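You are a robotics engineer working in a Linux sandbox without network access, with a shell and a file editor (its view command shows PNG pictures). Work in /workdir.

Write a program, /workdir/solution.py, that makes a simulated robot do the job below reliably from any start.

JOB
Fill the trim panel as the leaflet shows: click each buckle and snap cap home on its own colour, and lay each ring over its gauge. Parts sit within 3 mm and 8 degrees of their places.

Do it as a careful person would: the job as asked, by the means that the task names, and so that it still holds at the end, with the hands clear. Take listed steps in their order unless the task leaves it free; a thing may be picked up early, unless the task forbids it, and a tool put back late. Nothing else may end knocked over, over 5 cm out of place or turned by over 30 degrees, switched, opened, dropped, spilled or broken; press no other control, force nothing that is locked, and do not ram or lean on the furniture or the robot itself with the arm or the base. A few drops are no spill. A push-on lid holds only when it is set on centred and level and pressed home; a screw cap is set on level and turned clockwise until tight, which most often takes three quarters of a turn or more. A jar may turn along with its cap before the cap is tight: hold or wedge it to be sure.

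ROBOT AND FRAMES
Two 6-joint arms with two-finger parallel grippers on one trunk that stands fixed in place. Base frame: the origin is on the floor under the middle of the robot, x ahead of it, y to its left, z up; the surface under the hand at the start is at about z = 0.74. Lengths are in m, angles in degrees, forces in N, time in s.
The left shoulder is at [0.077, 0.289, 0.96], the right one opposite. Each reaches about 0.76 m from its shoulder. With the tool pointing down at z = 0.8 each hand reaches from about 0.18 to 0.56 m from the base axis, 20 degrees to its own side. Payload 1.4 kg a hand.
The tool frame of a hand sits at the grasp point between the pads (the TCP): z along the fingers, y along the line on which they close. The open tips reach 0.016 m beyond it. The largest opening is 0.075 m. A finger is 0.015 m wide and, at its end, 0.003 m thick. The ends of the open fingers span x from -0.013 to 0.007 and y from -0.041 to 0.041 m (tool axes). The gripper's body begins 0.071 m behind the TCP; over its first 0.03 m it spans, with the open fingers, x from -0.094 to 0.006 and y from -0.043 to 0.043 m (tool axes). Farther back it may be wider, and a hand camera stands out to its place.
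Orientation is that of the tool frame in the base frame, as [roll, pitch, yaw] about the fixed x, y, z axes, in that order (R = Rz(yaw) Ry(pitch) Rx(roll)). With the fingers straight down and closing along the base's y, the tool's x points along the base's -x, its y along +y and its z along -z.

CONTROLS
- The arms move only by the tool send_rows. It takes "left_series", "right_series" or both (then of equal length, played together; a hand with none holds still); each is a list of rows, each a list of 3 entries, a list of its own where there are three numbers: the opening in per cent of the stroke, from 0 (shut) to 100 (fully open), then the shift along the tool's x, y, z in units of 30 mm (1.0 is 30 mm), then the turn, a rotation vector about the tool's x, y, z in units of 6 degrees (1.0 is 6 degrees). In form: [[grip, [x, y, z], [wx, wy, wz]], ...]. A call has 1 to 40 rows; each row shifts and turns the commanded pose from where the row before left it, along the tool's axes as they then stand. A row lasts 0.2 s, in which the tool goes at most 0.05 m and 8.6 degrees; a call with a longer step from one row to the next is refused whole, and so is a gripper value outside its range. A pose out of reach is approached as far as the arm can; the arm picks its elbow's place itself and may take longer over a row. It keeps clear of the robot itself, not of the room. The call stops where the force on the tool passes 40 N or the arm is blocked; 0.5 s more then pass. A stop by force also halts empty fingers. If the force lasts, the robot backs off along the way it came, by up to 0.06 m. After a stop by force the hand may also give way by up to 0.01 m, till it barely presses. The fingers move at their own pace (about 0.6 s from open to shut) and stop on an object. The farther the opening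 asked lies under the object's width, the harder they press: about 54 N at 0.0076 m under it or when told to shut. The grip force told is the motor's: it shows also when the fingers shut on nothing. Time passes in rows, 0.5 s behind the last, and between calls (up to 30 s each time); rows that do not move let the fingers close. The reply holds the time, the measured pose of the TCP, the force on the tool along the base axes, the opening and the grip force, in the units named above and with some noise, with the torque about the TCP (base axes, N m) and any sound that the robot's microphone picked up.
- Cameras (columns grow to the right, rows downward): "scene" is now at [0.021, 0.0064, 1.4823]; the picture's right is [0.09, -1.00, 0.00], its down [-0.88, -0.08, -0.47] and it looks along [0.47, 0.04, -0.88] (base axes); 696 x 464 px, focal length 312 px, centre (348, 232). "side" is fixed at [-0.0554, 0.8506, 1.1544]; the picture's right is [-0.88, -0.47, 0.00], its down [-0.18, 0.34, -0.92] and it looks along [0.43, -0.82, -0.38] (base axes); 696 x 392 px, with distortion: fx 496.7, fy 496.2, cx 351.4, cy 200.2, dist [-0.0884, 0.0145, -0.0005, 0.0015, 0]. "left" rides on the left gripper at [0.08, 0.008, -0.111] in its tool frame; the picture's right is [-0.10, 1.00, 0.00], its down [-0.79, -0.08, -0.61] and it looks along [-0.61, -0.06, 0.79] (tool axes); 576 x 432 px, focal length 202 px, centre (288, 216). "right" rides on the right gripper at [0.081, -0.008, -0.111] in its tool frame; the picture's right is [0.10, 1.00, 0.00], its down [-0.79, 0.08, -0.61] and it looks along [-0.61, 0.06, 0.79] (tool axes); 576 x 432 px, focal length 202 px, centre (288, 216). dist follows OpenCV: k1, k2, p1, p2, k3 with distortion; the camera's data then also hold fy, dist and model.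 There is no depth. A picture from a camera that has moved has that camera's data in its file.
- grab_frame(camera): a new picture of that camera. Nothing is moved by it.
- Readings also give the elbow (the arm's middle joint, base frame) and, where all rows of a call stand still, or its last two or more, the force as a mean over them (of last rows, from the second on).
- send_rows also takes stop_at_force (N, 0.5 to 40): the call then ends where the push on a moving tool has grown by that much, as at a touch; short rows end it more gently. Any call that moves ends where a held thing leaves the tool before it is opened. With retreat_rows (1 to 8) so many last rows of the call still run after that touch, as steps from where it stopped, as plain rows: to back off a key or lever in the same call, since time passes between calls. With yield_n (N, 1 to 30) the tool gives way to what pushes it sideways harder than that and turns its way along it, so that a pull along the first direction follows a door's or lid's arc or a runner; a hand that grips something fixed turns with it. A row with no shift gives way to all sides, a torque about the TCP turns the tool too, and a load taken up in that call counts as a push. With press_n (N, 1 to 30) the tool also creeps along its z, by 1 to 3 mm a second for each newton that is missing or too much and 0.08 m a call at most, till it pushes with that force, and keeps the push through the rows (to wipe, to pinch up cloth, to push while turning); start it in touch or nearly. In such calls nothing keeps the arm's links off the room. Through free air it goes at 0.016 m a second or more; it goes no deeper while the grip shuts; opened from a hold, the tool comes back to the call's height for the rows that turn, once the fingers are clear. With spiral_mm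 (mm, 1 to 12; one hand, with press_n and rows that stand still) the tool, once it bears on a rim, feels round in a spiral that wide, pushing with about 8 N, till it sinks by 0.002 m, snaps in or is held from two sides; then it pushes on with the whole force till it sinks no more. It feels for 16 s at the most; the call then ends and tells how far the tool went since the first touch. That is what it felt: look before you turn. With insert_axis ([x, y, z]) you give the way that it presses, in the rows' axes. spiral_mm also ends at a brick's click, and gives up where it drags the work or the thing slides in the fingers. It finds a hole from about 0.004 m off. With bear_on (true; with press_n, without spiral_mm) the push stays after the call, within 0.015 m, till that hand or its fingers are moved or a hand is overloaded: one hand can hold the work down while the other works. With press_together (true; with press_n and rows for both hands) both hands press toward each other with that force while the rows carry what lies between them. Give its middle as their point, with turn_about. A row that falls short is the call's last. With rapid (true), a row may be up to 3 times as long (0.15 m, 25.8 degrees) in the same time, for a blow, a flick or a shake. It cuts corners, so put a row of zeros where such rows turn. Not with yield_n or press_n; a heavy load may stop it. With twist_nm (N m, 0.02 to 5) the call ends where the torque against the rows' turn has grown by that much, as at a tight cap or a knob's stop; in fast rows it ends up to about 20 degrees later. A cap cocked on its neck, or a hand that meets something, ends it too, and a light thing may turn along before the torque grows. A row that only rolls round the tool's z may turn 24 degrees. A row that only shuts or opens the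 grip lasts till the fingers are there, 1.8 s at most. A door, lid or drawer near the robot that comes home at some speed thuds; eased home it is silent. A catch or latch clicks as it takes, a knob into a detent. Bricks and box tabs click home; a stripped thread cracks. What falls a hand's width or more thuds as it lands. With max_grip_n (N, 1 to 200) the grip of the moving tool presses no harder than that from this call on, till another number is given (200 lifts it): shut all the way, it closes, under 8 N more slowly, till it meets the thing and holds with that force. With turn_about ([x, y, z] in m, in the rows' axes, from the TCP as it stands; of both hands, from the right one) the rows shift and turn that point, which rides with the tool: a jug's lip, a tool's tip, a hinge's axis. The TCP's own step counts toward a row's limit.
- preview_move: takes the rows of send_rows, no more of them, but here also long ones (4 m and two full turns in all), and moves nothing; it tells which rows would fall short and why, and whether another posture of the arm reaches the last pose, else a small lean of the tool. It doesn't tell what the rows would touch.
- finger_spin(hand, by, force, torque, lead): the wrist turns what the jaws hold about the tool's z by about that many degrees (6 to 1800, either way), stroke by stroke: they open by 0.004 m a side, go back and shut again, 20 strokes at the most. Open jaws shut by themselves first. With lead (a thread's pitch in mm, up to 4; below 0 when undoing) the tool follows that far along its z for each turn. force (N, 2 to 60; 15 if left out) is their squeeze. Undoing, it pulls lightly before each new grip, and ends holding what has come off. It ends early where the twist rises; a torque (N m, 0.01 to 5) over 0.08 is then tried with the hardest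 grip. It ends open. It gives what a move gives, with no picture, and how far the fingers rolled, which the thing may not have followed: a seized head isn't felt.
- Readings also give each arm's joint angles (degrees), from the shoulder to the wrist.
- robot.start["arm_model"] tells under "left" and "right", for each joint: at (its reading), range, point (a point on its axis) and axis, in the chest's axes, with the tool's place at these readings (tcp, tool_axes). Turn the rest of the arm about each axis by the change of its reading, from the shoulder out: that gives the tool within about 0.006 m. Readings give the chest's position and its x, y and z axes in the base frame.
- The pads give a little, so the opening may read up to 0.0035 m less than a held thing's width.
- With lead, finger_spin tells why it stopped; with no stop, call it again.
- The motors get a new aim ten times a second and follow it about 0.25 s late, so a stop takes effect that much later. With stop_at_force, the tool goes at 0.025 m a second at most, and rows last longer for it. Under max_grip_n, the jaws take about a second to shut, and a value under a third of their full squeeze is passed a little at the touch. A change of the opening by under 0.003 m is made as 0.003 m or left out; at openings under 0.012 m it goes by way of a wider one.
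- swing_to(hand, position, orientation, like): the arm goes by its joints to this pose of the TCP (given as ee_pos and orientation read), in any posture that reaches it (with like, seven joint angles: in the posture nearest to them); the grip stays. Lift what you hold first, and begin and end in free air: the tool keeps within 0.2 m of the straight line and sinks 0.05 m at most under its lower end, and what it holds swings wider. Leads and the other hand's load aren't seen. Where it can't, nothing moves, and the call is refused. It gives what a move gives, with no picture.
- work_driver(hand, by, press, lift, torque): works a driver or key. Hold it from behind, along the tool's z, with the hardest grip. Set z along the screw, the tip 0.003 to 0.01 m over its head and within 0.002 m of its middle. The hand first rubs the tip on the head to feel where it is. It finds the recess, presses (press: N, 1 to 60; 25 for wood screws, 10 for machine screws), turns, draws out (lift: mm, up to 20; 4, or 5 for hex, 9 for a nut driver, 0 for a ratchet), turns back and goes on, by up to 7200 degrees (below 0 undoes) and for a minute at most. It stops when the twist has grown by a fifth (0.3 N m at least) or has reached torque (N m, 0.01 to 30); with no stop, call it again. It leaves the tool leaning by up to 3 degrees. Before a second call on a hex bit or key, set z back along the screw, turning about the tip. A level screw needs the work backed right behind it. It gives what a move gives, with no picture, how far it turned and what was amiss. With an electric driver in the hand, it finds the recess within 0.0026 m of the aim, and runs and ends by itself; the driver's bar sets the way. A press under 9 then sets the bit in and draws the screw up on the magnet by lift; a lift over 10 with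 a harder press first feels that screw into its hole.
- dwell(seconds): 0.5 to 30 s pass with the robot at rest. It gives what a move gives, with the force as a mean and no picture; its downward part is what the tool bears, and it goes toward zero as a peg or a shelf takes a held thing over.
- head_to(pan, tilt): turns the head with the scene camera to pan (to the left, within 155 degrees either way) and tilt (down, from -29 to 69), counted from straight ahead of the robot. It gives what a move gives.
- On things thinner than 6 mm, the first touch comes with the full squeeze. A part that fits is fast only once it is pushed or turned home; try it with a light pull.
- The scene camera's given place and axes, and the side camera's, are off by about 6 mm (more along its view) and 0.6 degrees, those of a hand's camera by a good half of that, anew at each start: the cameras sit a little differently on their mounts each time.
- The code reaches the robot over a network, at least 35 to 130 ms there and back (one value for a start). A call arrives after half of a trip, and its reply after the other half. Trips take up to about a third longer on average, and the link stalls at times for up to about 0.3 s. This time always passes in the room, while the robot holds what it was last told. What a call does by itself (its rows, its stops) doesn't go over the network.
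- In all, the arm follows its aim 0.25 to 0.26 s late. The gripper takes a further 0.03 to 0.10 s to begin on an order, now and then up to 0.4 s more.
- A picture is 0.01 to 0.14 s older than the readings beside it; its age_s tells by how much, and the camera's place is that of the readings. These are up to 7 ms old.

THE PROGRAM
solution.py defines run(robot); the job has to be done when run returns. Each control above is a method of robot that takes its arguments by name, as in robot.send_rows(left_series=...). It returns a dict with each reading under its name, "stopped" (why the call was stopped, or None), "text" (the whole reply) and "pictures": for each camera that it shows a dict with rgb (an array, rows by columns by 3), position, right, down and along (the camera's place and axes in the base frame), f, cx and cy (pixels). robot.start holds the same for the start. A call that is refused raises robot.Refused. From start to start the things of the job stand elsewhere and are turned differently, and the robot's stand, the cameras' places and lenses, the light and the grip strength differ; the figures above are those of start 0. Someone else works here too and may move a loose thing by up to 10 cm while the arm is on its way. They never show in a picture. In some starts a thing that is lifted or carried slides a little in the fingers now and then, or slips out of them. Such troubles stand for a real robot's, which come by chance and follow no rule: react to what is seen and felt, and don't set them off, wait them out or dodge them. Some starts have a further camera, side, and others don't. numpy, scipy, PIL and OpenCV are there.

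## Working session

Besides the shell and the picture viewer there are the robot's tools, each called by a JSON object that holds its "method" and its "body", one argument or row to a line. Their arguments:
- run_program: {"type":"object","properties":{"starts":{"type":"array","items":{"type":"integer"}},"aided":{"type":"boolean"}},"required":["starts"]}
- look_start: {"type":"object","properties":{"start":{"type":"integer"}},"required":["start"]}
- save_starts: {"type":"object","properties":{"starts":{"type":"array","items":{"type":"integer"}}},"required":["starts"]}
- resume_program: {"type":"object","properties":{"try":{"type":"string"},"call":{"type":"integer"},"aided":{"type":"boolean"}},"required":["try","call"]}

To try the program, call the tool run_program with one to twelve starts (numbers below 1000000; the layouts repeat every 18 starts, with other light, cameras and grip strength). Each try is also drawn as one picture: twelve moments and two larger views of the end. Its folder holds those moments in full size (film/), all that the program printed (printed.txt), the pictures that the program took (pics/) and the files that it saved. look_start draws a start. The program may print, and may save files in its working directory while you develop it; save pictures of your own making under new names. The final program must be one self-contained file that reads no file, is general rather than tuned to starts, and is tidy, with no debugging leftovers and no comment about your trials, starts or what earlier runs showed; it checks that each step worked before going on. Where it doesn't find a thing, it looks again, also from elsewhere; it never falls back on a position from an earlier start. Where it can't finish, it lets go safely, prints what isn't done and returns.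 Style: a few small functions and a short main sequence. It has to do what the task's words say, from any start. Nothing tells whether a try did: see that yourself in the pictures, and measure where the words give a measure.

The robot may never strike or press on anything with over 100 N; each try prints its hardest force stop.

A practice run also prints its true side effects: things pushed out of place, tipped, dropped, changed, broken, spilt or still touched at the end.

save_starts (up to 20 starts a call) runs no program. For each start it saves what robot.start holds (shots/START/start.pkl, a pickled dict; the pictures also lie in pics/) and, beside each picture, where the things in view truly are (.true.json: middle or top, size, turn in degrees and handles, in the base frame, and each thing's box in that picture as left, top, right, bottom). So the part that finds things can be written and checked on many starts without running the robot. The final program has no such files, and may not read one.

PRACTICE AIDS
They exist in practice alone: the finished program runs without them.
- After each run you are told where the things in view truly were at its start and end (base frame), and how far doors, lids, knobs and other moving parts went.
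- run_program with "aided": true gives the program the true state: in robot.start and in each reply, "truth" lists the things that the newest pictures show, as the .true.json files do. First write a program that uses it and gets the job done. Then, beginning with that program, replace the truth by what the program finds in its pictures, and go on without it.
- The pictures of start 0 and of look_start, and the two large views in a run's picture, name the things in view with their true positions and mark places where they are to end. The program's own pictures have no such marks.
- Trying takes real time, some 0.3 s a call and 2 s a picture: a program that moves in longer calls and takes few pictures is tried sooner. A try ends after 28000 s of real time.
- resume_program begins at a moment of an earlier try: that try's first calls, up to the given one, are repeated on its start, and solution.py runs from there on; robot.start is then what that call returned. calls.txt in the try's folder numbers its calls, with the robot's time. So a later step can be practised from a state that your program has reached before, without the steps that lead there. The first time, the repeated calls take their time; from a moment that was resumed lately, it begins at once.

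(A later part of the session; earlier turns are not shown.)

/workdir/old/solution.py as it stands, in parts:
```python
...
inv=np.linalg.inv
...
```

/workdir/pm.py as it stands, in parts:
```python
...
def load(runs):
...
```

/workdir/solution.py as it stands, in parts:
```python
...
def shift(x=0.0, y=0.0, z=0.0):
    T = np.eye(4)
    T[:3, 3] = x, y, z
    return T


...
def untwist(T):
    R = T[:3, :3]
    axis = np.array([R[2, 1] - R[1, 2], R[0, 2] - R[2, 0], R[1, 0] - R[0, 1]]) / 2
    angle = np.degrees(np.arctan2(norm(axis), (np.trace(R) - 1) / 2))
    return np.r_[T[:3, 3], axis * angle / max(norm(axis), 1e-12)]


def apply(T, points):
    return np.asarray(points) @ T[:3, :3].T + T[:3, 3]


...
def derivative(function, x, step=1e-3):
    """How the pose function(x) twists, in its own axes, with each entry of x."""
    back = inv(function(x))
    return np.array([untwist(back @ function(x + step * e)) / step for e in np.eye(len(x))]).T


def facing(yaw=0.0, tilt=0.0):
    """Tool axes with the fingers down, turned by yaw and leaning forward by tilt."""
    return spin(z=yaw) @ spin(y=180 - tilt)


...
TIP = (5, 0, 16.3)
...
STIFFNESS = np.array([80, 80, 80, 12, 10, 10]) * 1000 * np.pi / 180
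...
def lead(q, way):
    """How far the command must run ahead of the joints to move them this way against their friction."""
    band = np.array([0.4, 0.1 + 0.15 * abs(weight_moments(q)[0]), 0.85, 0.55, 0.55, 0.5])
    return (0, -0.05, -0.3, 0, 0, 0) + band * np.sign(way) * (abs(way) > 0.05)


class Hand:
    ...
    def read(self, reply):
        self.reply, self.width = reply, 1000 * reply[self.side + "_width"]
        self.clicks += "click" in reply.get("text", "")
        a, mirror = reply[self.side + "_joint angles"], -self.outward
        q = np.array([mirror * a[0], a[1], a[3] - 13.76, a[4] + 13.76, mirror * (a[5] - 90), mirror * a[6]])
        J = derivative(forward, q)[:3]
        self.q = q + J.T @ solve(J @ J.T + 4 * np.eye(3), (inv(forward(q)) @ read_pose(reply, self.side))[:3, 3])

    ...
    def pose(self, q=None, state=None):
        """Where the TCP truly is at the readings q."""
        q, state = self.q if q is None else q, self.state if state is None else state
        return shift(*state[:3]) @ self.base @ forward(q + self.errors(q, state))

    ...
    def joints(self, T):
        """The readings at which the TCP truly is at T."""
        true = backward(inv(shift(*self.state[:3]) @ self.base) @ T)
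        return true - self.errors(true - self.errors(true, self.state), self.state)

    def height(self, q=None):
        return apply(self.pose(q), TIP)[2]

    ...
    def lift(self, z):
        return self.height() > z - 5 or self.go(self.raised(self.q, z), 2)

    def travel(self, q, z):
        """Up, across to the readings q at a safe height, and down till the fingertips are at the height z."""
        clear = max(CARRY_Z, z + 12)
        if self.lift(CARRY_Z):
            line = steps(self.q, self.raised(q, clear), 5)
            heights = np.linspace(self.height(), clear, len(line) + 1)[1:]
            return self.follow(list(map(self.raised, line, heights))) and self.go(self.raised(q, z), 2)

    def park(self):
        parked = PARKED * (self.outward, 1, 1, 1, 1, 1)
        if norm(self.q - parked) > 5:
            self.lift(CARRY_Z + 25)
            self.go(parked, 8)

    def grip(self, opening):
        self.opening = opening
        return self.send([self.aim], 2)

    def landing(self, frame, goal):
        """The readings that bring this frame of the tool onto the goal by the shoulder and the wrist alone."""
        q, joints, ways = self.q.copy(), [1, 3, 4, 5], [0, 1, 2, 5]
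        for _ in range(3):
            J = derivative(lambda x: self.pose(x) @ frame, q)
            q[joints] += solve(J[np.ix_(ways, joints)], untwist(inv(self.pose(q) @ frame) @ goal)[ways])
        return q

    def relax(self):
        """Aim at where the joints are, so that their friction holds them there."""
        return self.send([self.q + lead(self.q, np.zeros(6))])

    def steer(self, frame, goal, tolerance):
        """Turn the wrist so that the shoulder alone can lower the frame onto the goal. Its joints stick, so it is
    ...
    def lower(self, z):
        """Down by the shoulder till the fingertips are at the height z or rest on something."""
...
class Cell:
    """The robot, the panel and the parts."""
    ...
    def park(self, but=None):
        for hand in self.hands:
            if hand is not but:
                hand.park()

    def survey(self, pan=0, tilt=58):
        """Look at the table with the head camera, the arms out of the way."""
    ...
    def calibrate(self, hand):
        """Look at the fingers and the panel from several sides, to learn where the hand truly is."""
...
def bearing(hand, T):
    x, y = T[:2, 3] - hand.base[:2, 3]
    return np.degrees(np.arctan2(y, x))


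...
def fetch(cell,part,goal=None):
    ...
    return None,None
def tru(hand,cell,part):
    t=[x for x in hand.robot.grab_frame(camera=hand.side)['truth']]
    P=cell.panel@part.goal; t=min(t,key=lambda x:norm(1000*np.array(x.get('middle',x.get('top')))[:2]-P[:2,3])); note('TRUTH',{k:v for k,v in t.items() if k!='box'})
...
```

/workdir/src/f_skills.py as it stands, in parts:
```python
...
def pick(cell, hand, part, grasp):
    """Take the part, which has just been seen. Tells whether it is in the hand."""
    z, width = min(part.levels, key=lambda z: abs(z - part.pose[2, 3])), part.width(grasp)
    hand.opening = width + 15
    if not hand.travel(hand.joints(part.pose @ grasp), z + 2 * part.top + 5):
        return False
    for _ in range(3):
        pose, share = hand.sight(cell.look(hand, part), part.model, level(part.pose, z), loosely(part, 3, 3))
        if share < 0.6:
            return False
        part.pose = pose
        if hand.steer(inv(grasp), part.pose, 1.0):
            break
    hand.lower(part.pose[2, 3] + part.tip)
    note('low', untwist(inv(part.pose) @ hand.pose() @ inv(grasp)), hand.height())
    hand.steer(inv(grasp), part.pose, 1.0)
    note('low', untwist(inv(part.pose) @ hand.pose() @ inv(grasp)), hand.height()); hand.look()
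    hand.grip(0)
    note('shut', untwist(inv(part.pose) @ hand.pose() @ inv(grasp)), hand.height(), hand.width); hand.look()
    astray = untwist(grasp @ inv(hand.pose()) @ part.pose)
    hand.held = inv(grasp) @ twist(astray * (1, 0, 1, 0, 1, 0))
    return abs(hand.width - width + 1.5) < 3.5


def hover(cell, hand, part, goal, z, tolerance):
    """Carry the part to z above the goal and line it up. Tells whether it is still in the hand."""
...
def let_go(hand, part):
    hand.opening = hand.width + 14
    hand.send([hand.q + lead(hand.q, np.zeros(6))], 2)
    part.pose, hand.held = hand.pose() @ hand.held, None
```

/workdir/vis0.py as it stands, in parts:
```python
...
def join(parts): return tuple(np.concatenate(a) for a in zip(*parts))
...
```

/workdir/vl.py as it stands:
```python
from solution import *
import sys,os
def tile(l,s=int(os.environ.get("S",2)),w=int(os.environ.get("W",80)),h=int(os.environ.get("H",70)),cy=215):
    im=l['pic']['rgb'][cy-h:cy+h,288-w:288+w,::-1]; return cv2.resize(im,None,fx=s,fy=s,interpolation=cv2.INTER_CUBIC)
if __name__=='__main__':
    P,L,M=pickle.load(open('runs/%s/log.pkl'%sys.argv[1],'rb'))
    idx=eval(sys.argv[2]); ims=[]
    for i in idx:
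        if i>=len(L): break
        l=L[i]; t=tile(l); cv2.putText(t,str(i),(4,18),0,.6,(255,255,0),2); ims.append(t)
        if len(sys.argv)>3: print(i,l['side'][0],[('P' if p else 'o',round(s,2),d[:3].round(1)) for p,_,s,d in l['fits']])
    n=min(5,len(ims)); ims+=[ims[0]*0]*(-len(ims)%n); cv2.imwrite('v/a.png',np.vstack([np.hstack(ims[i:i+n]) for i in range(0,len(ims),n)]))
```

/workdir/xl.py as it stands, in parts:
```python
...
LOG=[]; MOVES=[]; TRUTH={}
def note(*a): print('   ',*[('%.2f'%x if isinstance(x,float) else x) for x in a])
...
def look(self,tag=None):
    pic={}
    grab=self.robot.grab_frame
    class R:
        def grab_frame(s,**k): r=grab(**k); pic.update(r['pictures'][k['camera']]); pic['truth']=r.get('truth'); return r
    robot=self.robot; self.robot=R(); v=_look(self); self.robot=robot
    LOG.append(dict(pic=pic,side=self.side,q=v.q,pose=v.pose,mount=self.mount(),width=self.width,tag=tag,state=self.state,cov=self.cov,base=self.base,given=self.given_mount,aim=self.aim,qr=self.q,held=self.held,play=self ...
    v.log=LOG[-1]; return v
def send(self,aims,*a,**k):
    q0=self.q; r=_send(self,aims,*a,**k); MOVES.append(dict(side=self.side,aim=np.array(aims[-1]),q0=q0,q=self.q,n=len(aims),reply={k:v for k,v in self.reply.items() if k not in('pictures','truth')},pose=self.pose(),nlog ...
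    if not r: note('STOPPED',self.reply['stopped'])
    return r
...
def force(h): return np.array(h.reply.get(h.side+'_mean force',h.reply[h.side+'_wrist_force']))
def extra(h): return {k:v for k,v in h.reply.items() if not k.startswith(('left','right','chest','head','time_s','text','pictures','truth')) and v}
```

View /workdir/v/a.png

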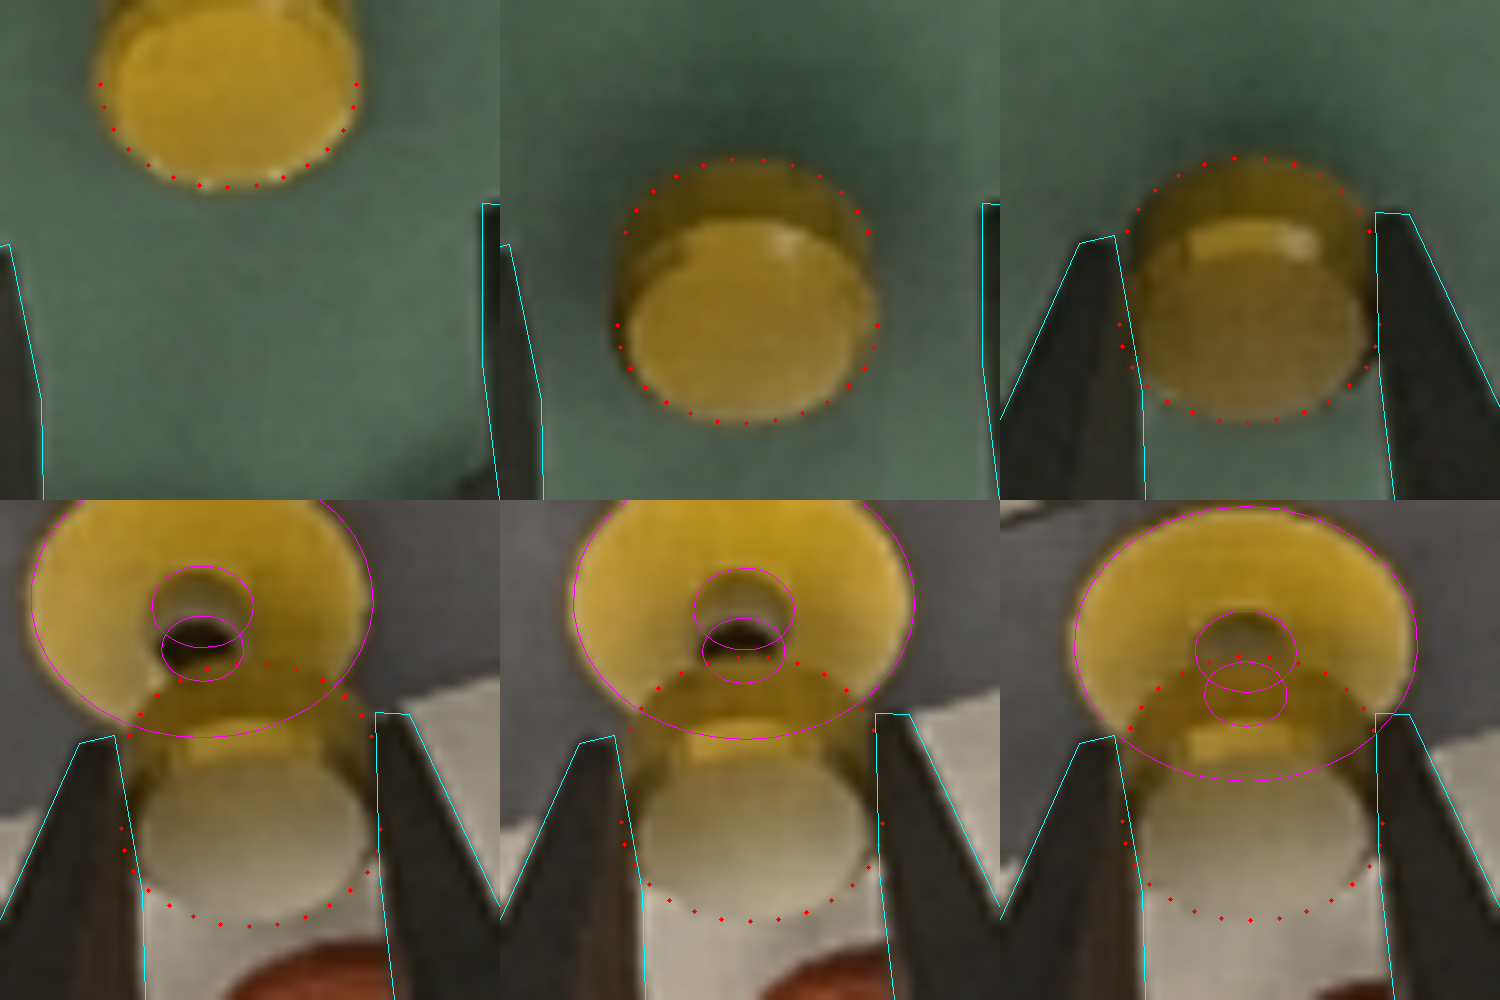

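```bash
cd /workdir; cat > t.py <<'EOF'
from solution import *
P,L,M=pickle.load(open('runs/019_start0/log.pkl','rb'))
print(P)
for i in range(8,18):
    l=L[i]
    print(i,[(t['centre'],t['tilt'],t['foot_top_z']) for t in l['pic']['truth'] if 'cap' in t['name'] and (t['centre'][2]>0.746 or abs(t['centre'][1]-0.076)<0.01)], (l['pose']@inv(l['mount'])@l['held'])[:3,3] if l['held'] is not None else '')
print(set(t['name'] for l in L for t in l['pic']['truth']))
EOF
python t.py; cat start0/pics/000_scene.json | head -c 600; ls shots/0 shots/0/pics; python -c "
import json;d=json.load(open('/workdir/shots/0/pics/000_scene.true.json'));print(json.dumps(d)[:1500])"
```

```text
[[  1.     0.01  -0.01 445.06]
 [ -0.01   1.     0.    42.92]
 [  0.01  -0.     1.   761.55]
 [  0.     0.     0.     1.  ]]
8 [([0.276, 0.076, 0.745], 0, [0.74, 0.75])] 
9 [([0.276, 0.076, 0.745], 0, [0.74, 0.75])] 
10 [([0.276, 0.076, 0.745], 0, [0.74, 0.75])] 
11 [([0.276, 0.077, 0.745], 0, [0.74, 0.75])] 
12 [([0.472, 0.216, 0.764], 1, [0.759, 0.769])] [ 24.45 166.69  15.01]
13 [([0.47, 0.212, 0.764], 2, [0.758, 0.769])] [ 22.19 163.17  15.14]
14 [([0.471, 0.213, 0.764], 2, [0.759, 0.769])] [ 22.7  164.23  15.03]
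15 [([0.469, 0.213, 0.761], 1, [0.756, 0.766])] [ 21.18 164.67  11.77]
16 [([0.478, 0.212, 0.755], 16, [0.747, 0.763])] [ 25.22 163.15  -0.87]
17 [([0.479, 0.212, 0.755], 16, [0.747, 0.764])] 
{'triangle ring', 'round ring', 'buckle tongue', 'd-shaped ring', 'oval ring', 'square ring', 'snap cap'}
{"position": [0.021, 0.0064, 1.4823], "right": [0.0945, -0.9955, 0.0], "down": [-0.8776, -0.0833, -0.4721], "along": [0.47, 0.0446, -0.8815], "f": 311.8, "cx": 348.0, "cy": 232.0, "age_s": 0.034}shots/0:
pics
start.pkl

shots/0/pics:
000_left.json
000_left.png
000_left.true.json
000_right.json
000_right.png
000_right.true.json
000_scene.json
000_scene.png
000_scene.true.json
000_side.json
000_side.png
000_side.true.json
{"time_s": 0.0, "things": [{"name": "round ring", "centre": [0.421, -0.311, 0.757], "size": [0.05, 0.05, 0.008], "yaw": -83.0, "tilt": 0, "foot_top_z": [0.753, 0.761], "box": [479, 229, 498, 246]}, {"name": "d-shaped ring", "centre": [0.328, -0.234, 0.757], "size": [0.051, 0.04, 0.008], "yaw": -83.0, "tilt": 0, "foot_top_z": [0.753, 0.761], "box": [451, 261, 471, 275]}, {"name": "square ring", "centre": [0.492, -0.214, 0.757], "size": [0.044, 0.044, 0.008], "yaw": -83.0, "tilt": 0, "foot_top_z": [0.753, 0.761]}, {"name": "triangle ring", "centre": [0.343, -0.321, 0.757], "size": [0.054, 0.05, 0.008], "yaw": -83.0, "tilt": 0, "foot_top_z": [0.753, 0.761], "box": [487, 257, 508, 275]}, {"name": "oval ring", "centre": [0.41, -0.224, 0.757], "size": [0.055, 0.031, 0.008], "yaw": -83.0, "tilt": 0, "foot_top_z": [0.753, 0.761], "box": [444, 233, 458, 243]}, {"name": "buckle tongue", "centre": [0.41, 0.45, 0.746], "size": [0.036, 0.012, 0.051], "yaw": -113.0, "tilt": 90, "foot_top_z": [0.74, 0.752], "box": [189, 208, 211, 228]}, {"name": "buckle tongue", "centre": [0.313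, 0.313, 0.746], "size": [0.036, 0.012, 0.051], "yaw": -83.0, "tilt": 90, "foot_top_z": [0.74, 0.752], "box": [232, 245, 249, 265]}, {"name": "buckle tongue", "centre": [0.557, 0.334, 0.746], "size": [0.036, 0.012, 0.051], "yaw": -100.0, "tilt": 90, "foot_top_z": [0.74, 0.752], "box": [246, 169, 263, 186]}, {"name": "buckle tongue", "centre": [0.479, 0.321, 0.746], "size": [0.036, 0.012, 0.051], "yaw": -66.0, "tilt":
```

```bash
cd /workdir; python - <<'EOF'
s=open('x6.py').read()
a=s.index('def tru(')
open('xf.py','w').write(s[:a]+'''def tru(hand,cell,part,look=True):
    if look: cell.look(hand,part)
    P=cell.panel@(hand.pose()@hand.held if hand.held is not None else part.pose)
    ts=[t for t in LOG[-1]['pic']['truth'] if part.name.split()[1][:3] in t['name']]
    if not ts: return 'none'
    t=min(ts,key=lambda x:norm(1000*np.array(x['centre'])[:2]-P[:2,3])); return 'pic %d'%(len(LOG)-1),t['centre'],t['yaw'],t['tilt']
def shove(hand,q,force):
    T=hand.pose(q); J=derivative(lambda x: hand.pose(x)@shift(*TIP),q)[:3]
    give=np.degrees(J.T@T[:3,:3].T@force)/STIFFNESS
    return q+give+lead(q,np.where(abs(give)>0.3,give,0))
''')
s=open('src/f_skills.py').read()
s=s.replace("hand.height()); hand.look()","hand.height())").replace("hand.width); hand.look()","hand.width)")
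open('src/f_skills.py','w').write(s)
EOF
cat > x6.py <<'EOF'
def run(robot):
    cell=Cell(robot); cell.survey()
    try:
        for h in cell.hands: cell.calibrate(h)
        for part in [cell.parts[i] for i in (6,7,10)]:
            hand,B=fetch(cell,part)
            if hand is None: continue
            hand.clicks=0; rel=lambda: untwist(inv(B)@hand.pose()@hand.held)
            hover(cell,hand,part,B@shift(z=11),5,0.4)
            for z in (11,9,7,5,3,1,0):
                if rel()[2]<z+0.5: continue
                G=B@shift(z=z); hand.steer(hand.held,G,0.4); hand.lower(hand.height(hand.landing(hand.held,G)))
                note(z,rel(),force(hand),'lag %.2f'%(hand.aim-hand.q)[1],tru(hand,cell,part))
                if (hand.aim-hand.q)[1]>2.2: break
            for f in [2,4,7,10,14,18,22]:
                ok=hand.send([shove(hand,hand.q,(0,0,-f))],2)
                note('f',f,rel(),force(hand),extra(hand),hand.clicks,tru(hand,cell,part))
                if not ok or hand.clicks: print(hand.reply['text']); break
            hand.relax(); let_go(hand,part); hand.lift(35); note(tru(hand,cell,part)); part.done=True
        cell.park()
    finally: pickle.dump((cell.panel,LOG,MOVES),open('log.pkl','wb'))
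EOF
cat src/*.py xl.py xf.py x6.py > solution.py
```

```text
(no output)
```

{"method": "run_program", "body": {
  "starts": [0],
  "aided": true
}}

```text
start 0: the program ran to its end; ended at 356 s after 270 calls; force stops 0; side effects: none; picture: runs/020_start0/film.png
truly, at the start (base frame, m): round ring middle [0.421, -0.311, 0.757], turned -83.0 degrees; d-shaped ring middle [0.328, -0.234, 0.757], turned -83.0 degrees; square ring middle [0.492, -0.214, 0.757], turned -83.0 degrees; triangle ring middle [0.343, -0.321, 0.757], turned -83.0 degrees; oval ring middle [0.41, -0.224, 0.757], turned -83.0 degrees; buckle tongue middle [0.41, 0.45, 0.746], turned -113.0 degrees; buckle tongue middle [0.313, 0.313, 0.746], turned -83.0 degrees; buckle tongue middle [0.557, 0.334, 0.746], turned -100.0 degrees; buckle tongue middle [0.479, 0.321, 0.746], turned -66.0 degrees; buckle tongue middle [0.317, 0.404, 0.746], turned -71.0 degrees; buckle tongue middle [0.39, 0.312, 0.746], turned -82.0 degrees; snap cap middle [0.276, 0.076, 0.745], turned -66.0 degrees; snap cap middle [0.281, -0.132, 0.745], turned 90.0 degrees; snap cap middle [0.425, -0.396, 0.745], turned 27.0 degrees; snap cap middle [0.283, 0.128, 0.745], turned 146.0 degrees; snap cap middle [0.314, 0.016, 0.745], turned 164.0 degrees
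truly, at the end (base frame, m): round ring middle [0.421, -0.311, 0.757], turned -83.0 degrees; d-shaped ring middle [0.328, -0.234, 0.757], turned -83.0 degrees; square ring middle [0.492, -0.214, 0.757], turned -83.0 degrees; triangle ring middle [0.343, -0.321, 0.757], turned -83.0 degrees; oval ring middle [0.41, -0.224, 0.757], turned -83.0 degrees; buckle tongue middle [0.41, 0.45, 0.746], turned -113.0 degrees; buckle tongue middle [0.313, 0.313, 0.746], turned -83.0 degrees; buckle tongue middle [0.557, 0.334, 0.746], turned -100.0 degrees; buckle tongue middle [0.479, 0.321, 0.746], turned -66.0 degrees; buckle tongue middle [0.317, 0.404, 0.746], turned -71.0 degrees; buckle tongue middle [0.39, 0.312, 0.746], turned -82.0 degrees; snap cap middle [0.463, 0.215, 0.756], turned -36.0 degrees; snap cap middle [0.469, 0.148, 0.759], turned 131.0 degrees; snap cap middle [0.425, -0.396, 0.745], turned 27.0 degrees; snap cap middle [0.283, 0.128, 0.745], turned 146.0 degrees; snap cap middle [0.472, -0.044, 0.758], turned 153.0 degrees
6  0.26] [-0.96  1.   12.73] {} 0 ('pic 39', [0.467, 0.148, 0.76], 133.0, 2)
    f 14 [ 0.13  0.2   7.3  -0.84 -1.88  0.26] [-0.08  0.02 16.8 ] {} 0 ('pic 40', [0.467, 0.148, 0.76], 133.0, 2)
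    f 18 [ 0.32  0.58  6.31 -0.68 -1.97  0.28] [ 1.2  -0.03 20.62] {} 0 ('pic 41', [0.468, 0.148, 0.76], 133.0, 5)
    f 22 [-0.15  0.76  4.25 -0.62 -2.01  0.32] [-0.48 -0.14 24.14] {} 0 ('pic 42', [0.468, 0.148, 0.758], 131.0, 18)
    ('pic 43', [0.469, 0.148, 0.759], 131.0, 20)
blue cap right cost 0.2 tilt 8 pic 44
    low [-0.15 -0.8   0.46 -0.09  0.32  0.05] -1.15
    low [-0.15 -0.8   0.46 -0.09  0.32  0.05] -1.15
    shut [ 0.78 -1.94  1.84 -0.55  0.23  0.03] 0.23 0.00
    picked False 0.00
blue cap right cost 0.2 tilt 8 pic 47
    low [ 1.37 -0.78  0.55  0.32 -0.17 -0.24] -1.07
    low [ 0.41 -0.23  1.02  0.34  0.06 -0.18] -0.59
    shut [-0.81 -0.3   2.54  0.38  0.29 -0.22] 0.95 0.00
    picked False 0.00
blue cap right cost 0.2 tilt 8 pic 50
    low [ 0.05 -0.08  0.1  -0.06  0.1  -0.21] -1.53
    low [ 0.05 -0.08  0.1  -0.06  0.1  -0.21] -1.53
    shut [ 0.05 -0.08  0.01 -0.06  0.11 -0.21] -1.62 18.50
    picked True 18.50
    held 0.93 [-2.06 -1.72 -0.02 -0.05  0.44 -0.31]
    held 1.00 [-0.12  1.07 -0.    0.62  0.1  -0.17]
    held 1.00 [ 0.12 -0.01  0.    0.39  0.15 -0.26]
    11 [-0.07 -0.32  9.99  0.38  0.23 -0.29] [-6.8 -4.1  1.5] lag 1.49 ('pic 56', [0.466, -0.047, 0.761], 156.0, 1)
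    9 [ 0.47 -0.05  9.38  0.65  0.13 -0.31] [-1.4 -0.8 -0.3] lag 0.00 ('pic 57', [0.467, -0.045, 0.761], 156.0, 1)
    7 [ 1.32  0.15  9.1   0.21 -0.02 -0.19] [-6.4 -3.5  5.4] lag 2.42 ('pic 58', [0.468, -0.047, 0.761], 156.0, 1)
    f 2 [ 1.44 -0.34  9.22  0.19 -0.05 -0.29] [1.75 0.46 6.13] {} 0 ('pic 59', [0.468, -0.047, 0.761], 156.0, 1)
    f 4 [ 1.05 -0.9   8.81  0.17  0.05 -0.34] [0.79 0.39 8.13] {} 0 ('pic 60', [0.468, -0.047, 0.761], 156.0, 1)
    f 7 [ 1.14 -1.01  8.06  0.15 -0.   -0.34] [ 2.6   1.28 10.89] {} 0 ('pic 61', [0.468, -0.047, 0.76], 156.0, 2)
    f 10 [ 1.38 -1.19  7.29  0.13 -0.11 -0.35] [-1.3  -0.42 13.56] {} 0 ('pic 62', [0.468, -0.047, 0.76], 156.0, 6)
    f 14 [ 3.46 -1.12  5.93  0.06 -0.67 -0.34] [-1.37 -0.44 17.43] {} 0 ('pic 63', [0.469, -0.046, 0.758], 154.0, 19)
    f 18 [ 3.78 -0.4   5.32  0.09 -0.78 -0.26] [-1.53 -0.78 22.32] {} 0 ('pic 64', [0.47, -0.046, 0.758], 154.0, 21)
    f 22 [ 4.13 -0.36  3.69  0.07 -0.94 -0.25] [-1.76 -1.3  25.97] {} 0 ('pic 65', [0.471, -0.045, 0.758], 153.0, 22)
    ('pic 66', [0.472, -0.044, 0.758], 153.0, 22)
```

```bash
cd /workdir; head -48 runs/020_start0/printed.txt | cut -c1-170; S=4 W=38 H=40 python vl.py 020_start0 "[14,15,16,17,18,19,20,23,24,25,35,37,42,43,66]"
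```

```text
yellow cap left cost 0.1 tilt 8 pic 8
    low [-0.34 -0.52 -0.2   0.06  0.27  0.13] -1.62
    low [-0.34 -0.52 -0.2   0.06  0.27  0.13] -1.62
    shut [-0.4  -0.76 -0.2   0.09  0.27  0.07] -1.62 18.50
    picked True 18.50
    held 0.93 [ 1.12  1.69  0.02 -0.04 -0.31  0.52]
    held 1.00 [-0.12 -0.33 -0.   -0.54  0.17  0.32]
    11 [-0.34  0.58 10.46 -0.53  0.23  0.44] [-2.4  0.2  3.2] lag 1.60 ('pic 12', [0.466, 0.214, 0.763], -36.0, 1)
    9 [-1.33 -1.    7.76 -0.59  0.54  0.25] [-5.3  2.6  2.9] lag 1.24 ('pic 13', [0.465, 0.214, 0.76], -36.0, 1)
    7 [-1.38 -0.14  7.29 -0.67  0.57  0.38] [-6.7  1.2  3.3] lag 1.59 ('pic 14', [0.465, 0.214, 0.759], -36.0, 1)
    5 [-2.94 -0.13  5.02 -0.8   1.03  0.42] [-6.8  1.9  3.1] lag 1.54 ('pic 15', [0.463, 0.215, 0.757], -36.0, 1)
    3 [-3.22 -0.68  4.39 -0.77  1.14  0.33] [-6.9 -0.2  5.1] lag 2.19 ('pic 16', [0.463, 0.215, 0.757], -36.0, 1)
    1 [-3.02 -0.65  5.   -0.75  1.11  0.32] [-6.2  0.7  4.4] lag 2.28 ('pic 17', [0.464, 0.215, 0.757], -36.0, 1)
    f 2 [-2.91 -0.27  4.92 -0.71  1.11  0.36] [-5.39  1.15  4.6 ] {} 0 ('pic 18', [0.464, 0.215, 0.757], -36.0, 1)
    f 4 [-3.23 -0.2   4.62 -0.7   1.17  0.37] [-0.89  0.44  7.42] {} 0 ('pic 19', [0.463, 0.215, 0.757], -36.0, 1)
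    f 7 [-3.46 -0.56  4.06 -0.68  1.18  0.3 ] [ 1.32 -0.13 11.14] {'heard': 'snap'} 0 ('pic 20', [0.463, 0.215, 0.756], -36.0, 1)
    f 10 [-3.5  -0.46  3.69 -0.68  1.18  0.32] [ 1.78 -0.14 13.72] {} 0 ('pic 21', [0.463, 0.215, 0.756], -36.0, 0)
    f 14 [-3.49 -0.1   3.23 -0.7   1.19  0.39] [ 0.27  0.23 17.12] {} 0 ('pic 22', [0.463, 0.215, 0.756], -36.0, 0)
    f 18 [-3.56 -0.29  2.99 -0.68  1.18  0.35] [ 1.98  0.05 21.92] {} 0 ('pic 23', [0.463, 0.215, 0.756], -36.0, 0)
    f 22 [-4.28 -0.32  2.26 -0.73  1.3   0.38] [-0.98 -0.04 25.79] {} 0 ('pic 24', [0.463, 0.215, 0.756], -36.0, 0)
    ('pic 25', [0.463, 0.215, 0.756], -36.0, 0)
green cap left cost 0.4 tilt 12 pic 26
    low [-0.96 -1.82 -1.11  0.13  0.25 -0.25] -2.61
    low [-1.09 -0.57 -0.86  0.68  0.26 -0.19] -2.36
    shut [-1.05 -0.7  -0.86  0.67  0.25 -0.21] -2.35 18.50
    picked True 18.50
    held 1.00 [-0.53  3.31 -0.    0.21 -0.83  0.48]
    held 1.00 [-1.15 -0.36 -0.02 -0.92 -0.72  0.21]
    held 1.00 [ 0.49  0.08  0.01 -0.74 -1.38  0.21]
    held 1.00 [-0.84 -0.76 -0.01 -1.01 -1.18  0.13]
    held 0.93 [ 0.26  0.09  0.   -0.67 -2.05  0.18]
    11 [ 0.36  0.48 10.82 -0.6  -2.05  0.22] [-3.7  1.4  1.9] lag 1.25 ('pic 33', [0.467, 0.148, 0.763], 133.0, 2)
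    9 [-0.06 -0.02  9.12 -0.84 -1.86  0.2 ] [-2.6 -0.6  2.1] lag 1.59 ('pic 34', [0.466, 0.147, 0.761], 133.0, 2)
    7 [ 0.75 -0.38  8.53 -0.94 -1.96  0.2 ] [-5.9  1.9  4.9] lag 2.21 ('pic 35', [0.467, 0.147, 0.761], 133.0, 2)
    f 2 [ 0.53 -0.56  8.48 -0.89 -1.96  0.16] [-0.86  0.35  5.34] {} 0 ('pic 36', [0.467, 0.148, 0.761], 133.0, 2)
    f 4 [ 0.48 -0.42  8.21 -0.89 -1.94  0.19] [ 1.66 -0.16  6.85] {} 0 ('pic 37', [0.467, 0.148, 0.761], 133.0, 2)
    f 7 [ 0.24 -0.2   7.93 -0.86 -1.9   0.21] [-0.81  0.66  9.77] {} 0 ('pic 38', [0.467, 0.148, 0.761], 133.0, 2)
    f 10 [ 0.23  0.25  7.49 -0.84 -1.86  0.26] [-0.96  1.   12.73] {} 0 ('pic 39', [0.467, 0.148, 0.76], 133.0, 2)
    f 14 [ 0.13  0.2   7.3  -0.84 -1.88  0.26] [-0.08  0.02 16.8 ] {} 0 ('pic 40', [0.467, 0.148, 0.76], 133.0, 2)
    f 18 [ 0.32  0.58  6.31 -0.68 -1.97  0.28] [ 1.2  -0.03 20.62] {} 0 ('pic 41', [0.468, 0.148, 0.76], 133.0, 5)
    f 22 [-0.15  0.76  4.25 -0.62 -2.01  0.32] [-0.48 -0.14 24.14] {} 0 ('pic 42', [0.468, 0.148, 0.758], 131.0, 18)
    ('pic 43', [0.469, 0.148, 0.759], 131.0, 20)
blue cap right cost 0.2 tilt 8 pic 44
    low [-0.15 -0.8   0.46 -0.09  0.32  0.05] -1.15
    low [-0.15 -0.8   0.46 -0.09  0.32  0.05] -1.15
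    shut [ 0.78 -1.94  1.84 -0.55  0.23  0.03] 0.23 0.00
    picked False 0.00
blue cap right cost 0.2 tilt 8 pic 47
```

View /workdir/v/a.png

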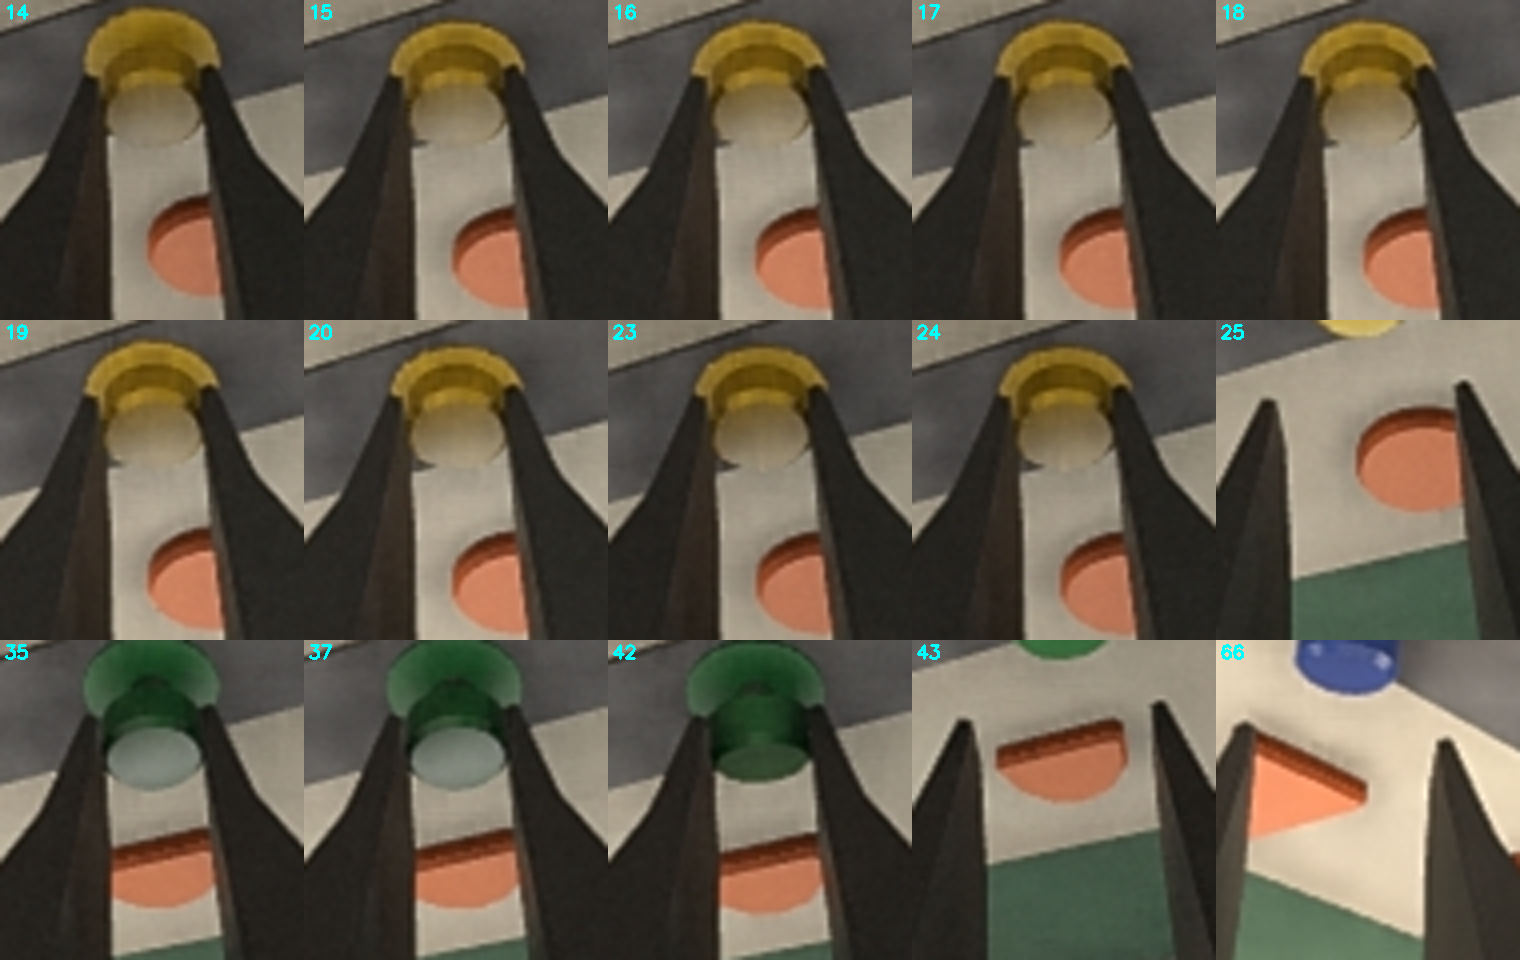

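```bash
cd /workdir; cat > x6.py <<'EOF'
def touch(cell,hand,x,y,name,z0=20):
    part=cell.parts[0]
    G=shift(x,y,0)@facing(bearing(hand,shift(x,y))*0.5,16)@shift(*-np.array(TIP)); hand.travel(hand.joints(shift(z=5)@G),z0); cell.look(hand,part)
    hand.steer(np.eye(4),shift(z=z0-16)@G,0.8); H=[]
    for i in range(14):
        aim=hand.aim.copy(); aim[1]=max(aim[1],hand.q[1]+1)+0.5; hand.send([aim]); lag=(hand.aim-hand.q)[1]
        H.append('%.1f/%.1f'%(hand.height(),lag))
        if lag>3: break
    print(name,hand.side,apply(hand.pose(),TIP),' '.join(H[-5:])); hand.relax()
def run(robot):
    cell=Cell(robot); cell.survey()
    try:
        for h in cell.hands:
            cell.calibrate(h); h.grip(0); o=h.outward
            touch(cell,h,-90,198*o,'panel'); touch(cell,h,-60,222*o,'table'); touch(cell,h,-105,132*o,'panel'); touch(cell,h,-130,150*o,'table')
            touch(cell,h,18,132*o,'strip'); touch(cell,h,-25,132*o,'panel'); touch(cell,h,77,160*o,'gauge'); touch(cell,h,-66,165*o,'socket',30)
            h.park()
    finally: pickle.dump((cell.panel,LOG,MOVES),open('log.pkl','wb'))
EOF
cat src/*.py xl.py xf.py x6.py > solution.py
```

```text
(no output)
```

{"method": "run_program", "body": {
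  "starts": [0],
  "aided": true
}}

```text
start 0: the program ran to its end; ended at 364 s after 296 calls; force stops 0; side effects: none; picture: runs/021_start0/film.png
truly, at the start (base frame, m): round ring middle [0.421, -0.311, 0.757], turned -83.0 degrees; d-shaped ring middle [0.328, -0.234, 0.757], turned -83.0 degrees; square ring middle [0.492, -0.214, 0.757], turned -83.0 degrees; triangle ring middle [0.343, -0.321, 0.757], turned -83.0 degrees; oval ring middle [0.41, -0.224, 0.757], turned -83.0 degrees; buckle tongue middle [0.41, 0.45, 0.746], turned -113.0 degrees; buckle tongue middle [0.313, 0.313, 0.746], turned -83.0 degrees; buckle tongue middle [0.557, 0.334, 0.746], turned -100.0 degrees; buckle tongue middle [0.479, 0.321, 0.746], turned -66.0 degrees; buckle tongue middle [0.317, 0.404, 0.746], turned -71.0 degrees; buckle tongue middle [0.39, 0.312, 0.746], turned -82.0 degrees; snap cap middle [0.276, 0.076, 0.745], turned -66.0 degrees; snap cap middle [0.281, -0.132, 0.745], turned 90.0 degrees; snap cap middle [0.425, -0.396, 0.745], turned 27.0 degrees; snap cap middle [0.283, 0.128, 0.745], turned 146.0 degrees; snap cap middle [0.314, 0.016, 0.745], turned 164.0 degrees
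truly, at the end (base frame, m): round ring middle [0.421, -0.311, 0.757], turned -83.0 degrees; d-shaped ring middle [0.328, -0.234, 0.757], turned -83.0 degrees; square ring middle [0.492, -0.214, 0.757], turned -83.0 degrees; triangle ring middle [0.343, -0.321, 0.757], turned -83.0 degrees; oval ring middle [0.41, -0.224, 0.757], turned -83.0 degrees; buckle tongue middle [0.41, 0.45, 0.746], turned -113.0 degrees; buckle tongue middle [0.313, 0.313, 0.746], turned -83.0 degrees; buckle tongue middle [0.557, 0.334, 0.746], turned -100.0 degrees; buckle tongue middle [0.479, 0.321, 0.746], turned -66.0 degrees; buckle tongue middle [0.317, 0.404, 0.746], turned -71.0 degrees; buckle tongue middle [0.39, 0.312, 0.746], turned -82.0 degrees; snap cap middle [0.276, 0.076, 0.745], turned -66.0 degrees; snap cap middle [0.281, -0.132, 0.745], turned 90.0 degrees; snap cap middle [0.425, -0.396, 0.745], turned 27.0 degrees; snap cap middle [0.283, 0.128, 0.745], turned 146.0 degrees; snap cap middle [0.314, 0.016, 0.745], turned 164.0 degrees
panel left [-92.72 198.54   0.04] 1.0/1.7 0.9/2.2 0.5/2.7 0.2/3.0 0.0/3.4
table left [-68.96 222.67  -7.87] -7.1/1.1 -7.7/1.5 -7.6/2.0 -7.8/2.4 -7.9/2.8
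panel left [-108.52  133.76   -0.38] 0.6/1.6 0.4/2.0 -0.2/2.3 -0.4/2.8 -0.4/3.3
table left [-139.81  154.97   -7.81] -6.9/1.2 -7.0/1.7 -7.1/2.1 -7.2/2.6 -7.8/2.9
strip left [ 16.22 132.13   1.19] 2.3/1.6 2.0/2.1 1.8/2.5 1.7/3.0 1.2/3.2
panel left [-21.29 131.06  10.14] 12.2/1.4 11.4/1.7 11.2/2.2 10.9/2.7 10.1/3.0
gauge left [ 78.83 160.65   6.05] 6.9/1.4 6.8/1.9 6.4/2.3 6.3/2.8 6.1/3.2
socket left [-67.95 165.87  11.27] 12.4/1.4 12.3/1.9 12.1/2.3 12.0/2.8 11.3/3.1
panel right [ -92.24 -198.89   -0.45] 0.6/1.8 0.5/2.3 0.3/2.8 -0.4/2.9 -0.5/3.4
table right [ -68.96 -224.61   -8.74] -7.9/1.4 -8.1/1.8 -8.5/2.1 -8.6/2.6 -8.7/3.0
panel right [-106.66 -134.72   -0.16] 0.4/1.8 0.2/2.2 0.1/2.4 0.0/2.8 -0.2/3.3
table right [-137.77 -156.06   -8.25] -7.5/1.9 -7.5/2.4 -8.1/2.5 -8.2/2.9 -8.2/3.1
strip right [  17.86 -133.67    1.72] 2.9/1.2 2.2/1.6 2.1/2.1 1.8/2.5 1.7/3.0
panel right [ -22.76 -130.85    9.73] 11.3/1.6 11.1/2.1 10.5/2.5 9.9/2.7 9.7/3.1
gauge right [  77.37 -159.51    6.41] 7.7/1.3 6.9/1.7 6.8/2.2 6.5/2.7 6.4/3.1
socket right [ -67.19 -165.54   11.14] 12.5/1.5 12.3/1.9 12.1/2.4 11.3/2.8 11.1/3.1
```

```bash
cd /workdir; cat pm.py | head -50; cat > t.py <<'EOF'
from solution import *
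P,L,M=pickle.load(open('runs/021_start0/log.pkl','rb'))
a=cv2.resize(L[0]['pic']['rgb'][30:300,130:530,::-1],None,fx=2,fy=2,interpolation=cv2.INTER_CUBIC)
b=cv2.resize(L[9]['pic']['rgb'][30:300,130:480,::-1],None,fx=2,fy=2,interpolation=cv2.INTER_CUBIC)
cv2.imwrite('v/a.png',np.hstack([a,b]))
EOF
python t.py
```

```text
from solution import *
import pickle,sys
np.set_printoptions(precision=2,suppress=True,linewidth=200)
TC='blue red white green black yellow'.split(); CC='yellow green red black blue'.split()
RP=dict(round='silver',D='gold',square='black',triangle='silver',oval='gold')
def mirrored(line): return [np.array(line,float),(np.array(line,float)*(1,-1))[::-1]]
def tongue(g,c):
    body=[(0,g['z0']),(0,g['z1'])]; prong=[(0,g['p0']),(0,g['p1'])]; P=[]
    for l in mirrored([(-23,-g['w']),(-1,-g['w'])]): P.append(edges(l,2.5,body,c,'table'))
    P.append(edges([(g['xr'],11),(g['xr'],-11)],4,[(0,g['r0']),(0,g['zb'])],c,'table'))
    P.append(edges([(g['xr'],11),(g['xr'],-11)],3,[(0,g['zb'])],c,'dark'))
    P.append(edges([(g['xb'],-10),(g['xb'],10)],3,[(0,g['zb'])],c,'dark'))
    P.append(edges([(g['xw'],10),(g['xw'],-10)],3,[(0,g['z1'])],c,'dark'))
    for l in mirrored([(-9,-g['yw']),(-20,-g['yw'])]): P.append(edges(l,4,[(0,g['z1'])],c,'dark'))
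    for l in mirrored([(0,-16.5),(0,-14)])+mirrored([(0,-8),(0,-4)]): P.append(edges(l,2.5,body,c,'table'))
    for l in mirrored([(5,-g['o']),(10,-g['o'])])+mirrored([(14,-g['b0']),(22,-g['b1'])])+mirrored([(22,-g['i']),(8,-g['i'])])+mirrored([(8,-g['c']),(19,-g['c'])]): P.append(edges(l,2.5,prong,c,'table'))
    P.append(edges([(g['xc'],-1),(g['xc'],1)],1,prong,c,'table'))
    return joined(P)
def cap(g,c): return edges(arc(g['r']),2.2,[(0,g['z0']),(0,g['z1']-g['ch']),(-g['ch'],g['z1'])],c,'table')
def ringline(g,s):
    if s=='round': return arc(g['r'])
    if s=='square': a=g['h']-g['c']; return rounded(box(-a,a,-a,a),g['c'])
    if s=='oval': return rounded([(0,-g['l']),(0,g['l'])],g['r'])
    if s=='triangle': return rounded([(g['x0'],-g['w']),(g['x1'],0),(g['x0'],g['w'])],g['c'])
    a=np.radians(np.linspace(-90,90,9)); return rounded([(-16+g['c'],-g['w']+g['c']),(-16+g['c'],g['w']-g['c'])]+list(np.c_[g['xc']+(g['x1']-g['xc']-g['c'])*np.cos(a),(g['w']-g['c'])*np.sin(a)]),g['c'])
def ring(g,s):
    l=ringline(g,s); pr=arc(g['t'])[::3][:12][[0,1,2,3,11,10,9,0]]+(0,2.5); n=np.sum(norm(np.diff(l,axis=0),axis=1))/40
    pr=np.array([(g['t']*np.cos(a),2.5+g['t']*np.sin(a)) for a in np.radians(np.linspace(-80,80,8))])
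    return joined([edges(l,n,pr,RP[s],'tray'),edges(l[::-1],n,pr,RP[s],'tray')])
PAR=dict(tongue=dict(z0=0,z1=10.5,p0=3,p1=7.7,w=17.1,xr=-24,r0=2,zb=8,xb=-20.3,xw=-8.3,yw=12.7,o=12.8,b0=14.6,b1=12,i=9.5,c=2.3,xc=20.6),cap=dict(r=10,z0=0,z1=10,ch=1),
 round=dict(r=21,t=2.5),square=dict(h=18,c=5,t=2.5),oval=dict(l=12,r=11.5,t=2.5),triangle=dict(x0=-16,x1=16,w=18,c=5,t=2.5),D=dict(c=4,w=21.5,xc=-6,x1=16,t=2.5))
def load(runs):
    V=[]
    for r in runs:
        g,P,L=pickle.load(open(f'runs/{r}/log.pkl','rb')); n=dict(tongue=0,cap=0); names={}
        for k,t in enumerate(g['truth']):
            kind=t['name'].split()[-1]
            if kind=='ring': s=t['name'].split()[0].replace('d-shaped','D'); names[k]=(s,s)
            else: names[k]=(kind,(TC if kind=='tongue' else CC)[n[kind]]); n[kind]+=1
        for l in L:
            if not isinstance(l['tag'],tuple): continue
            k,t,p,tilt=l['tag']; v=View(l['pic'],l['pose']); kind,c=names[k]
            if r.endswith('15') and (kind,c)==('tongue','blue'): continue
            for line in finger_lines(l['width']): v.hide(apply(inv(l['mount']),line),3)
            z=TABLE_Z+(14.5 if kind in RP else 0)
            V.append(dict(v=v,kind=kind,c=c,T0=shift(p[0],p[1],z)@spin(z=t['yaw']+90 if kind!='cap' else 0),run=r,tilt=tilt,l=l))
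    return V
def draw(v,M,T,s=4,w=44,h=36):
    im=cv2.resize((v.image/v.gain).astype(np.uint8)[...,::-1],None,fx=s,fy=s,interpolation=cv2.INTER_CUBIC)
    _,uv,_=silhouette(v,M,T)
```

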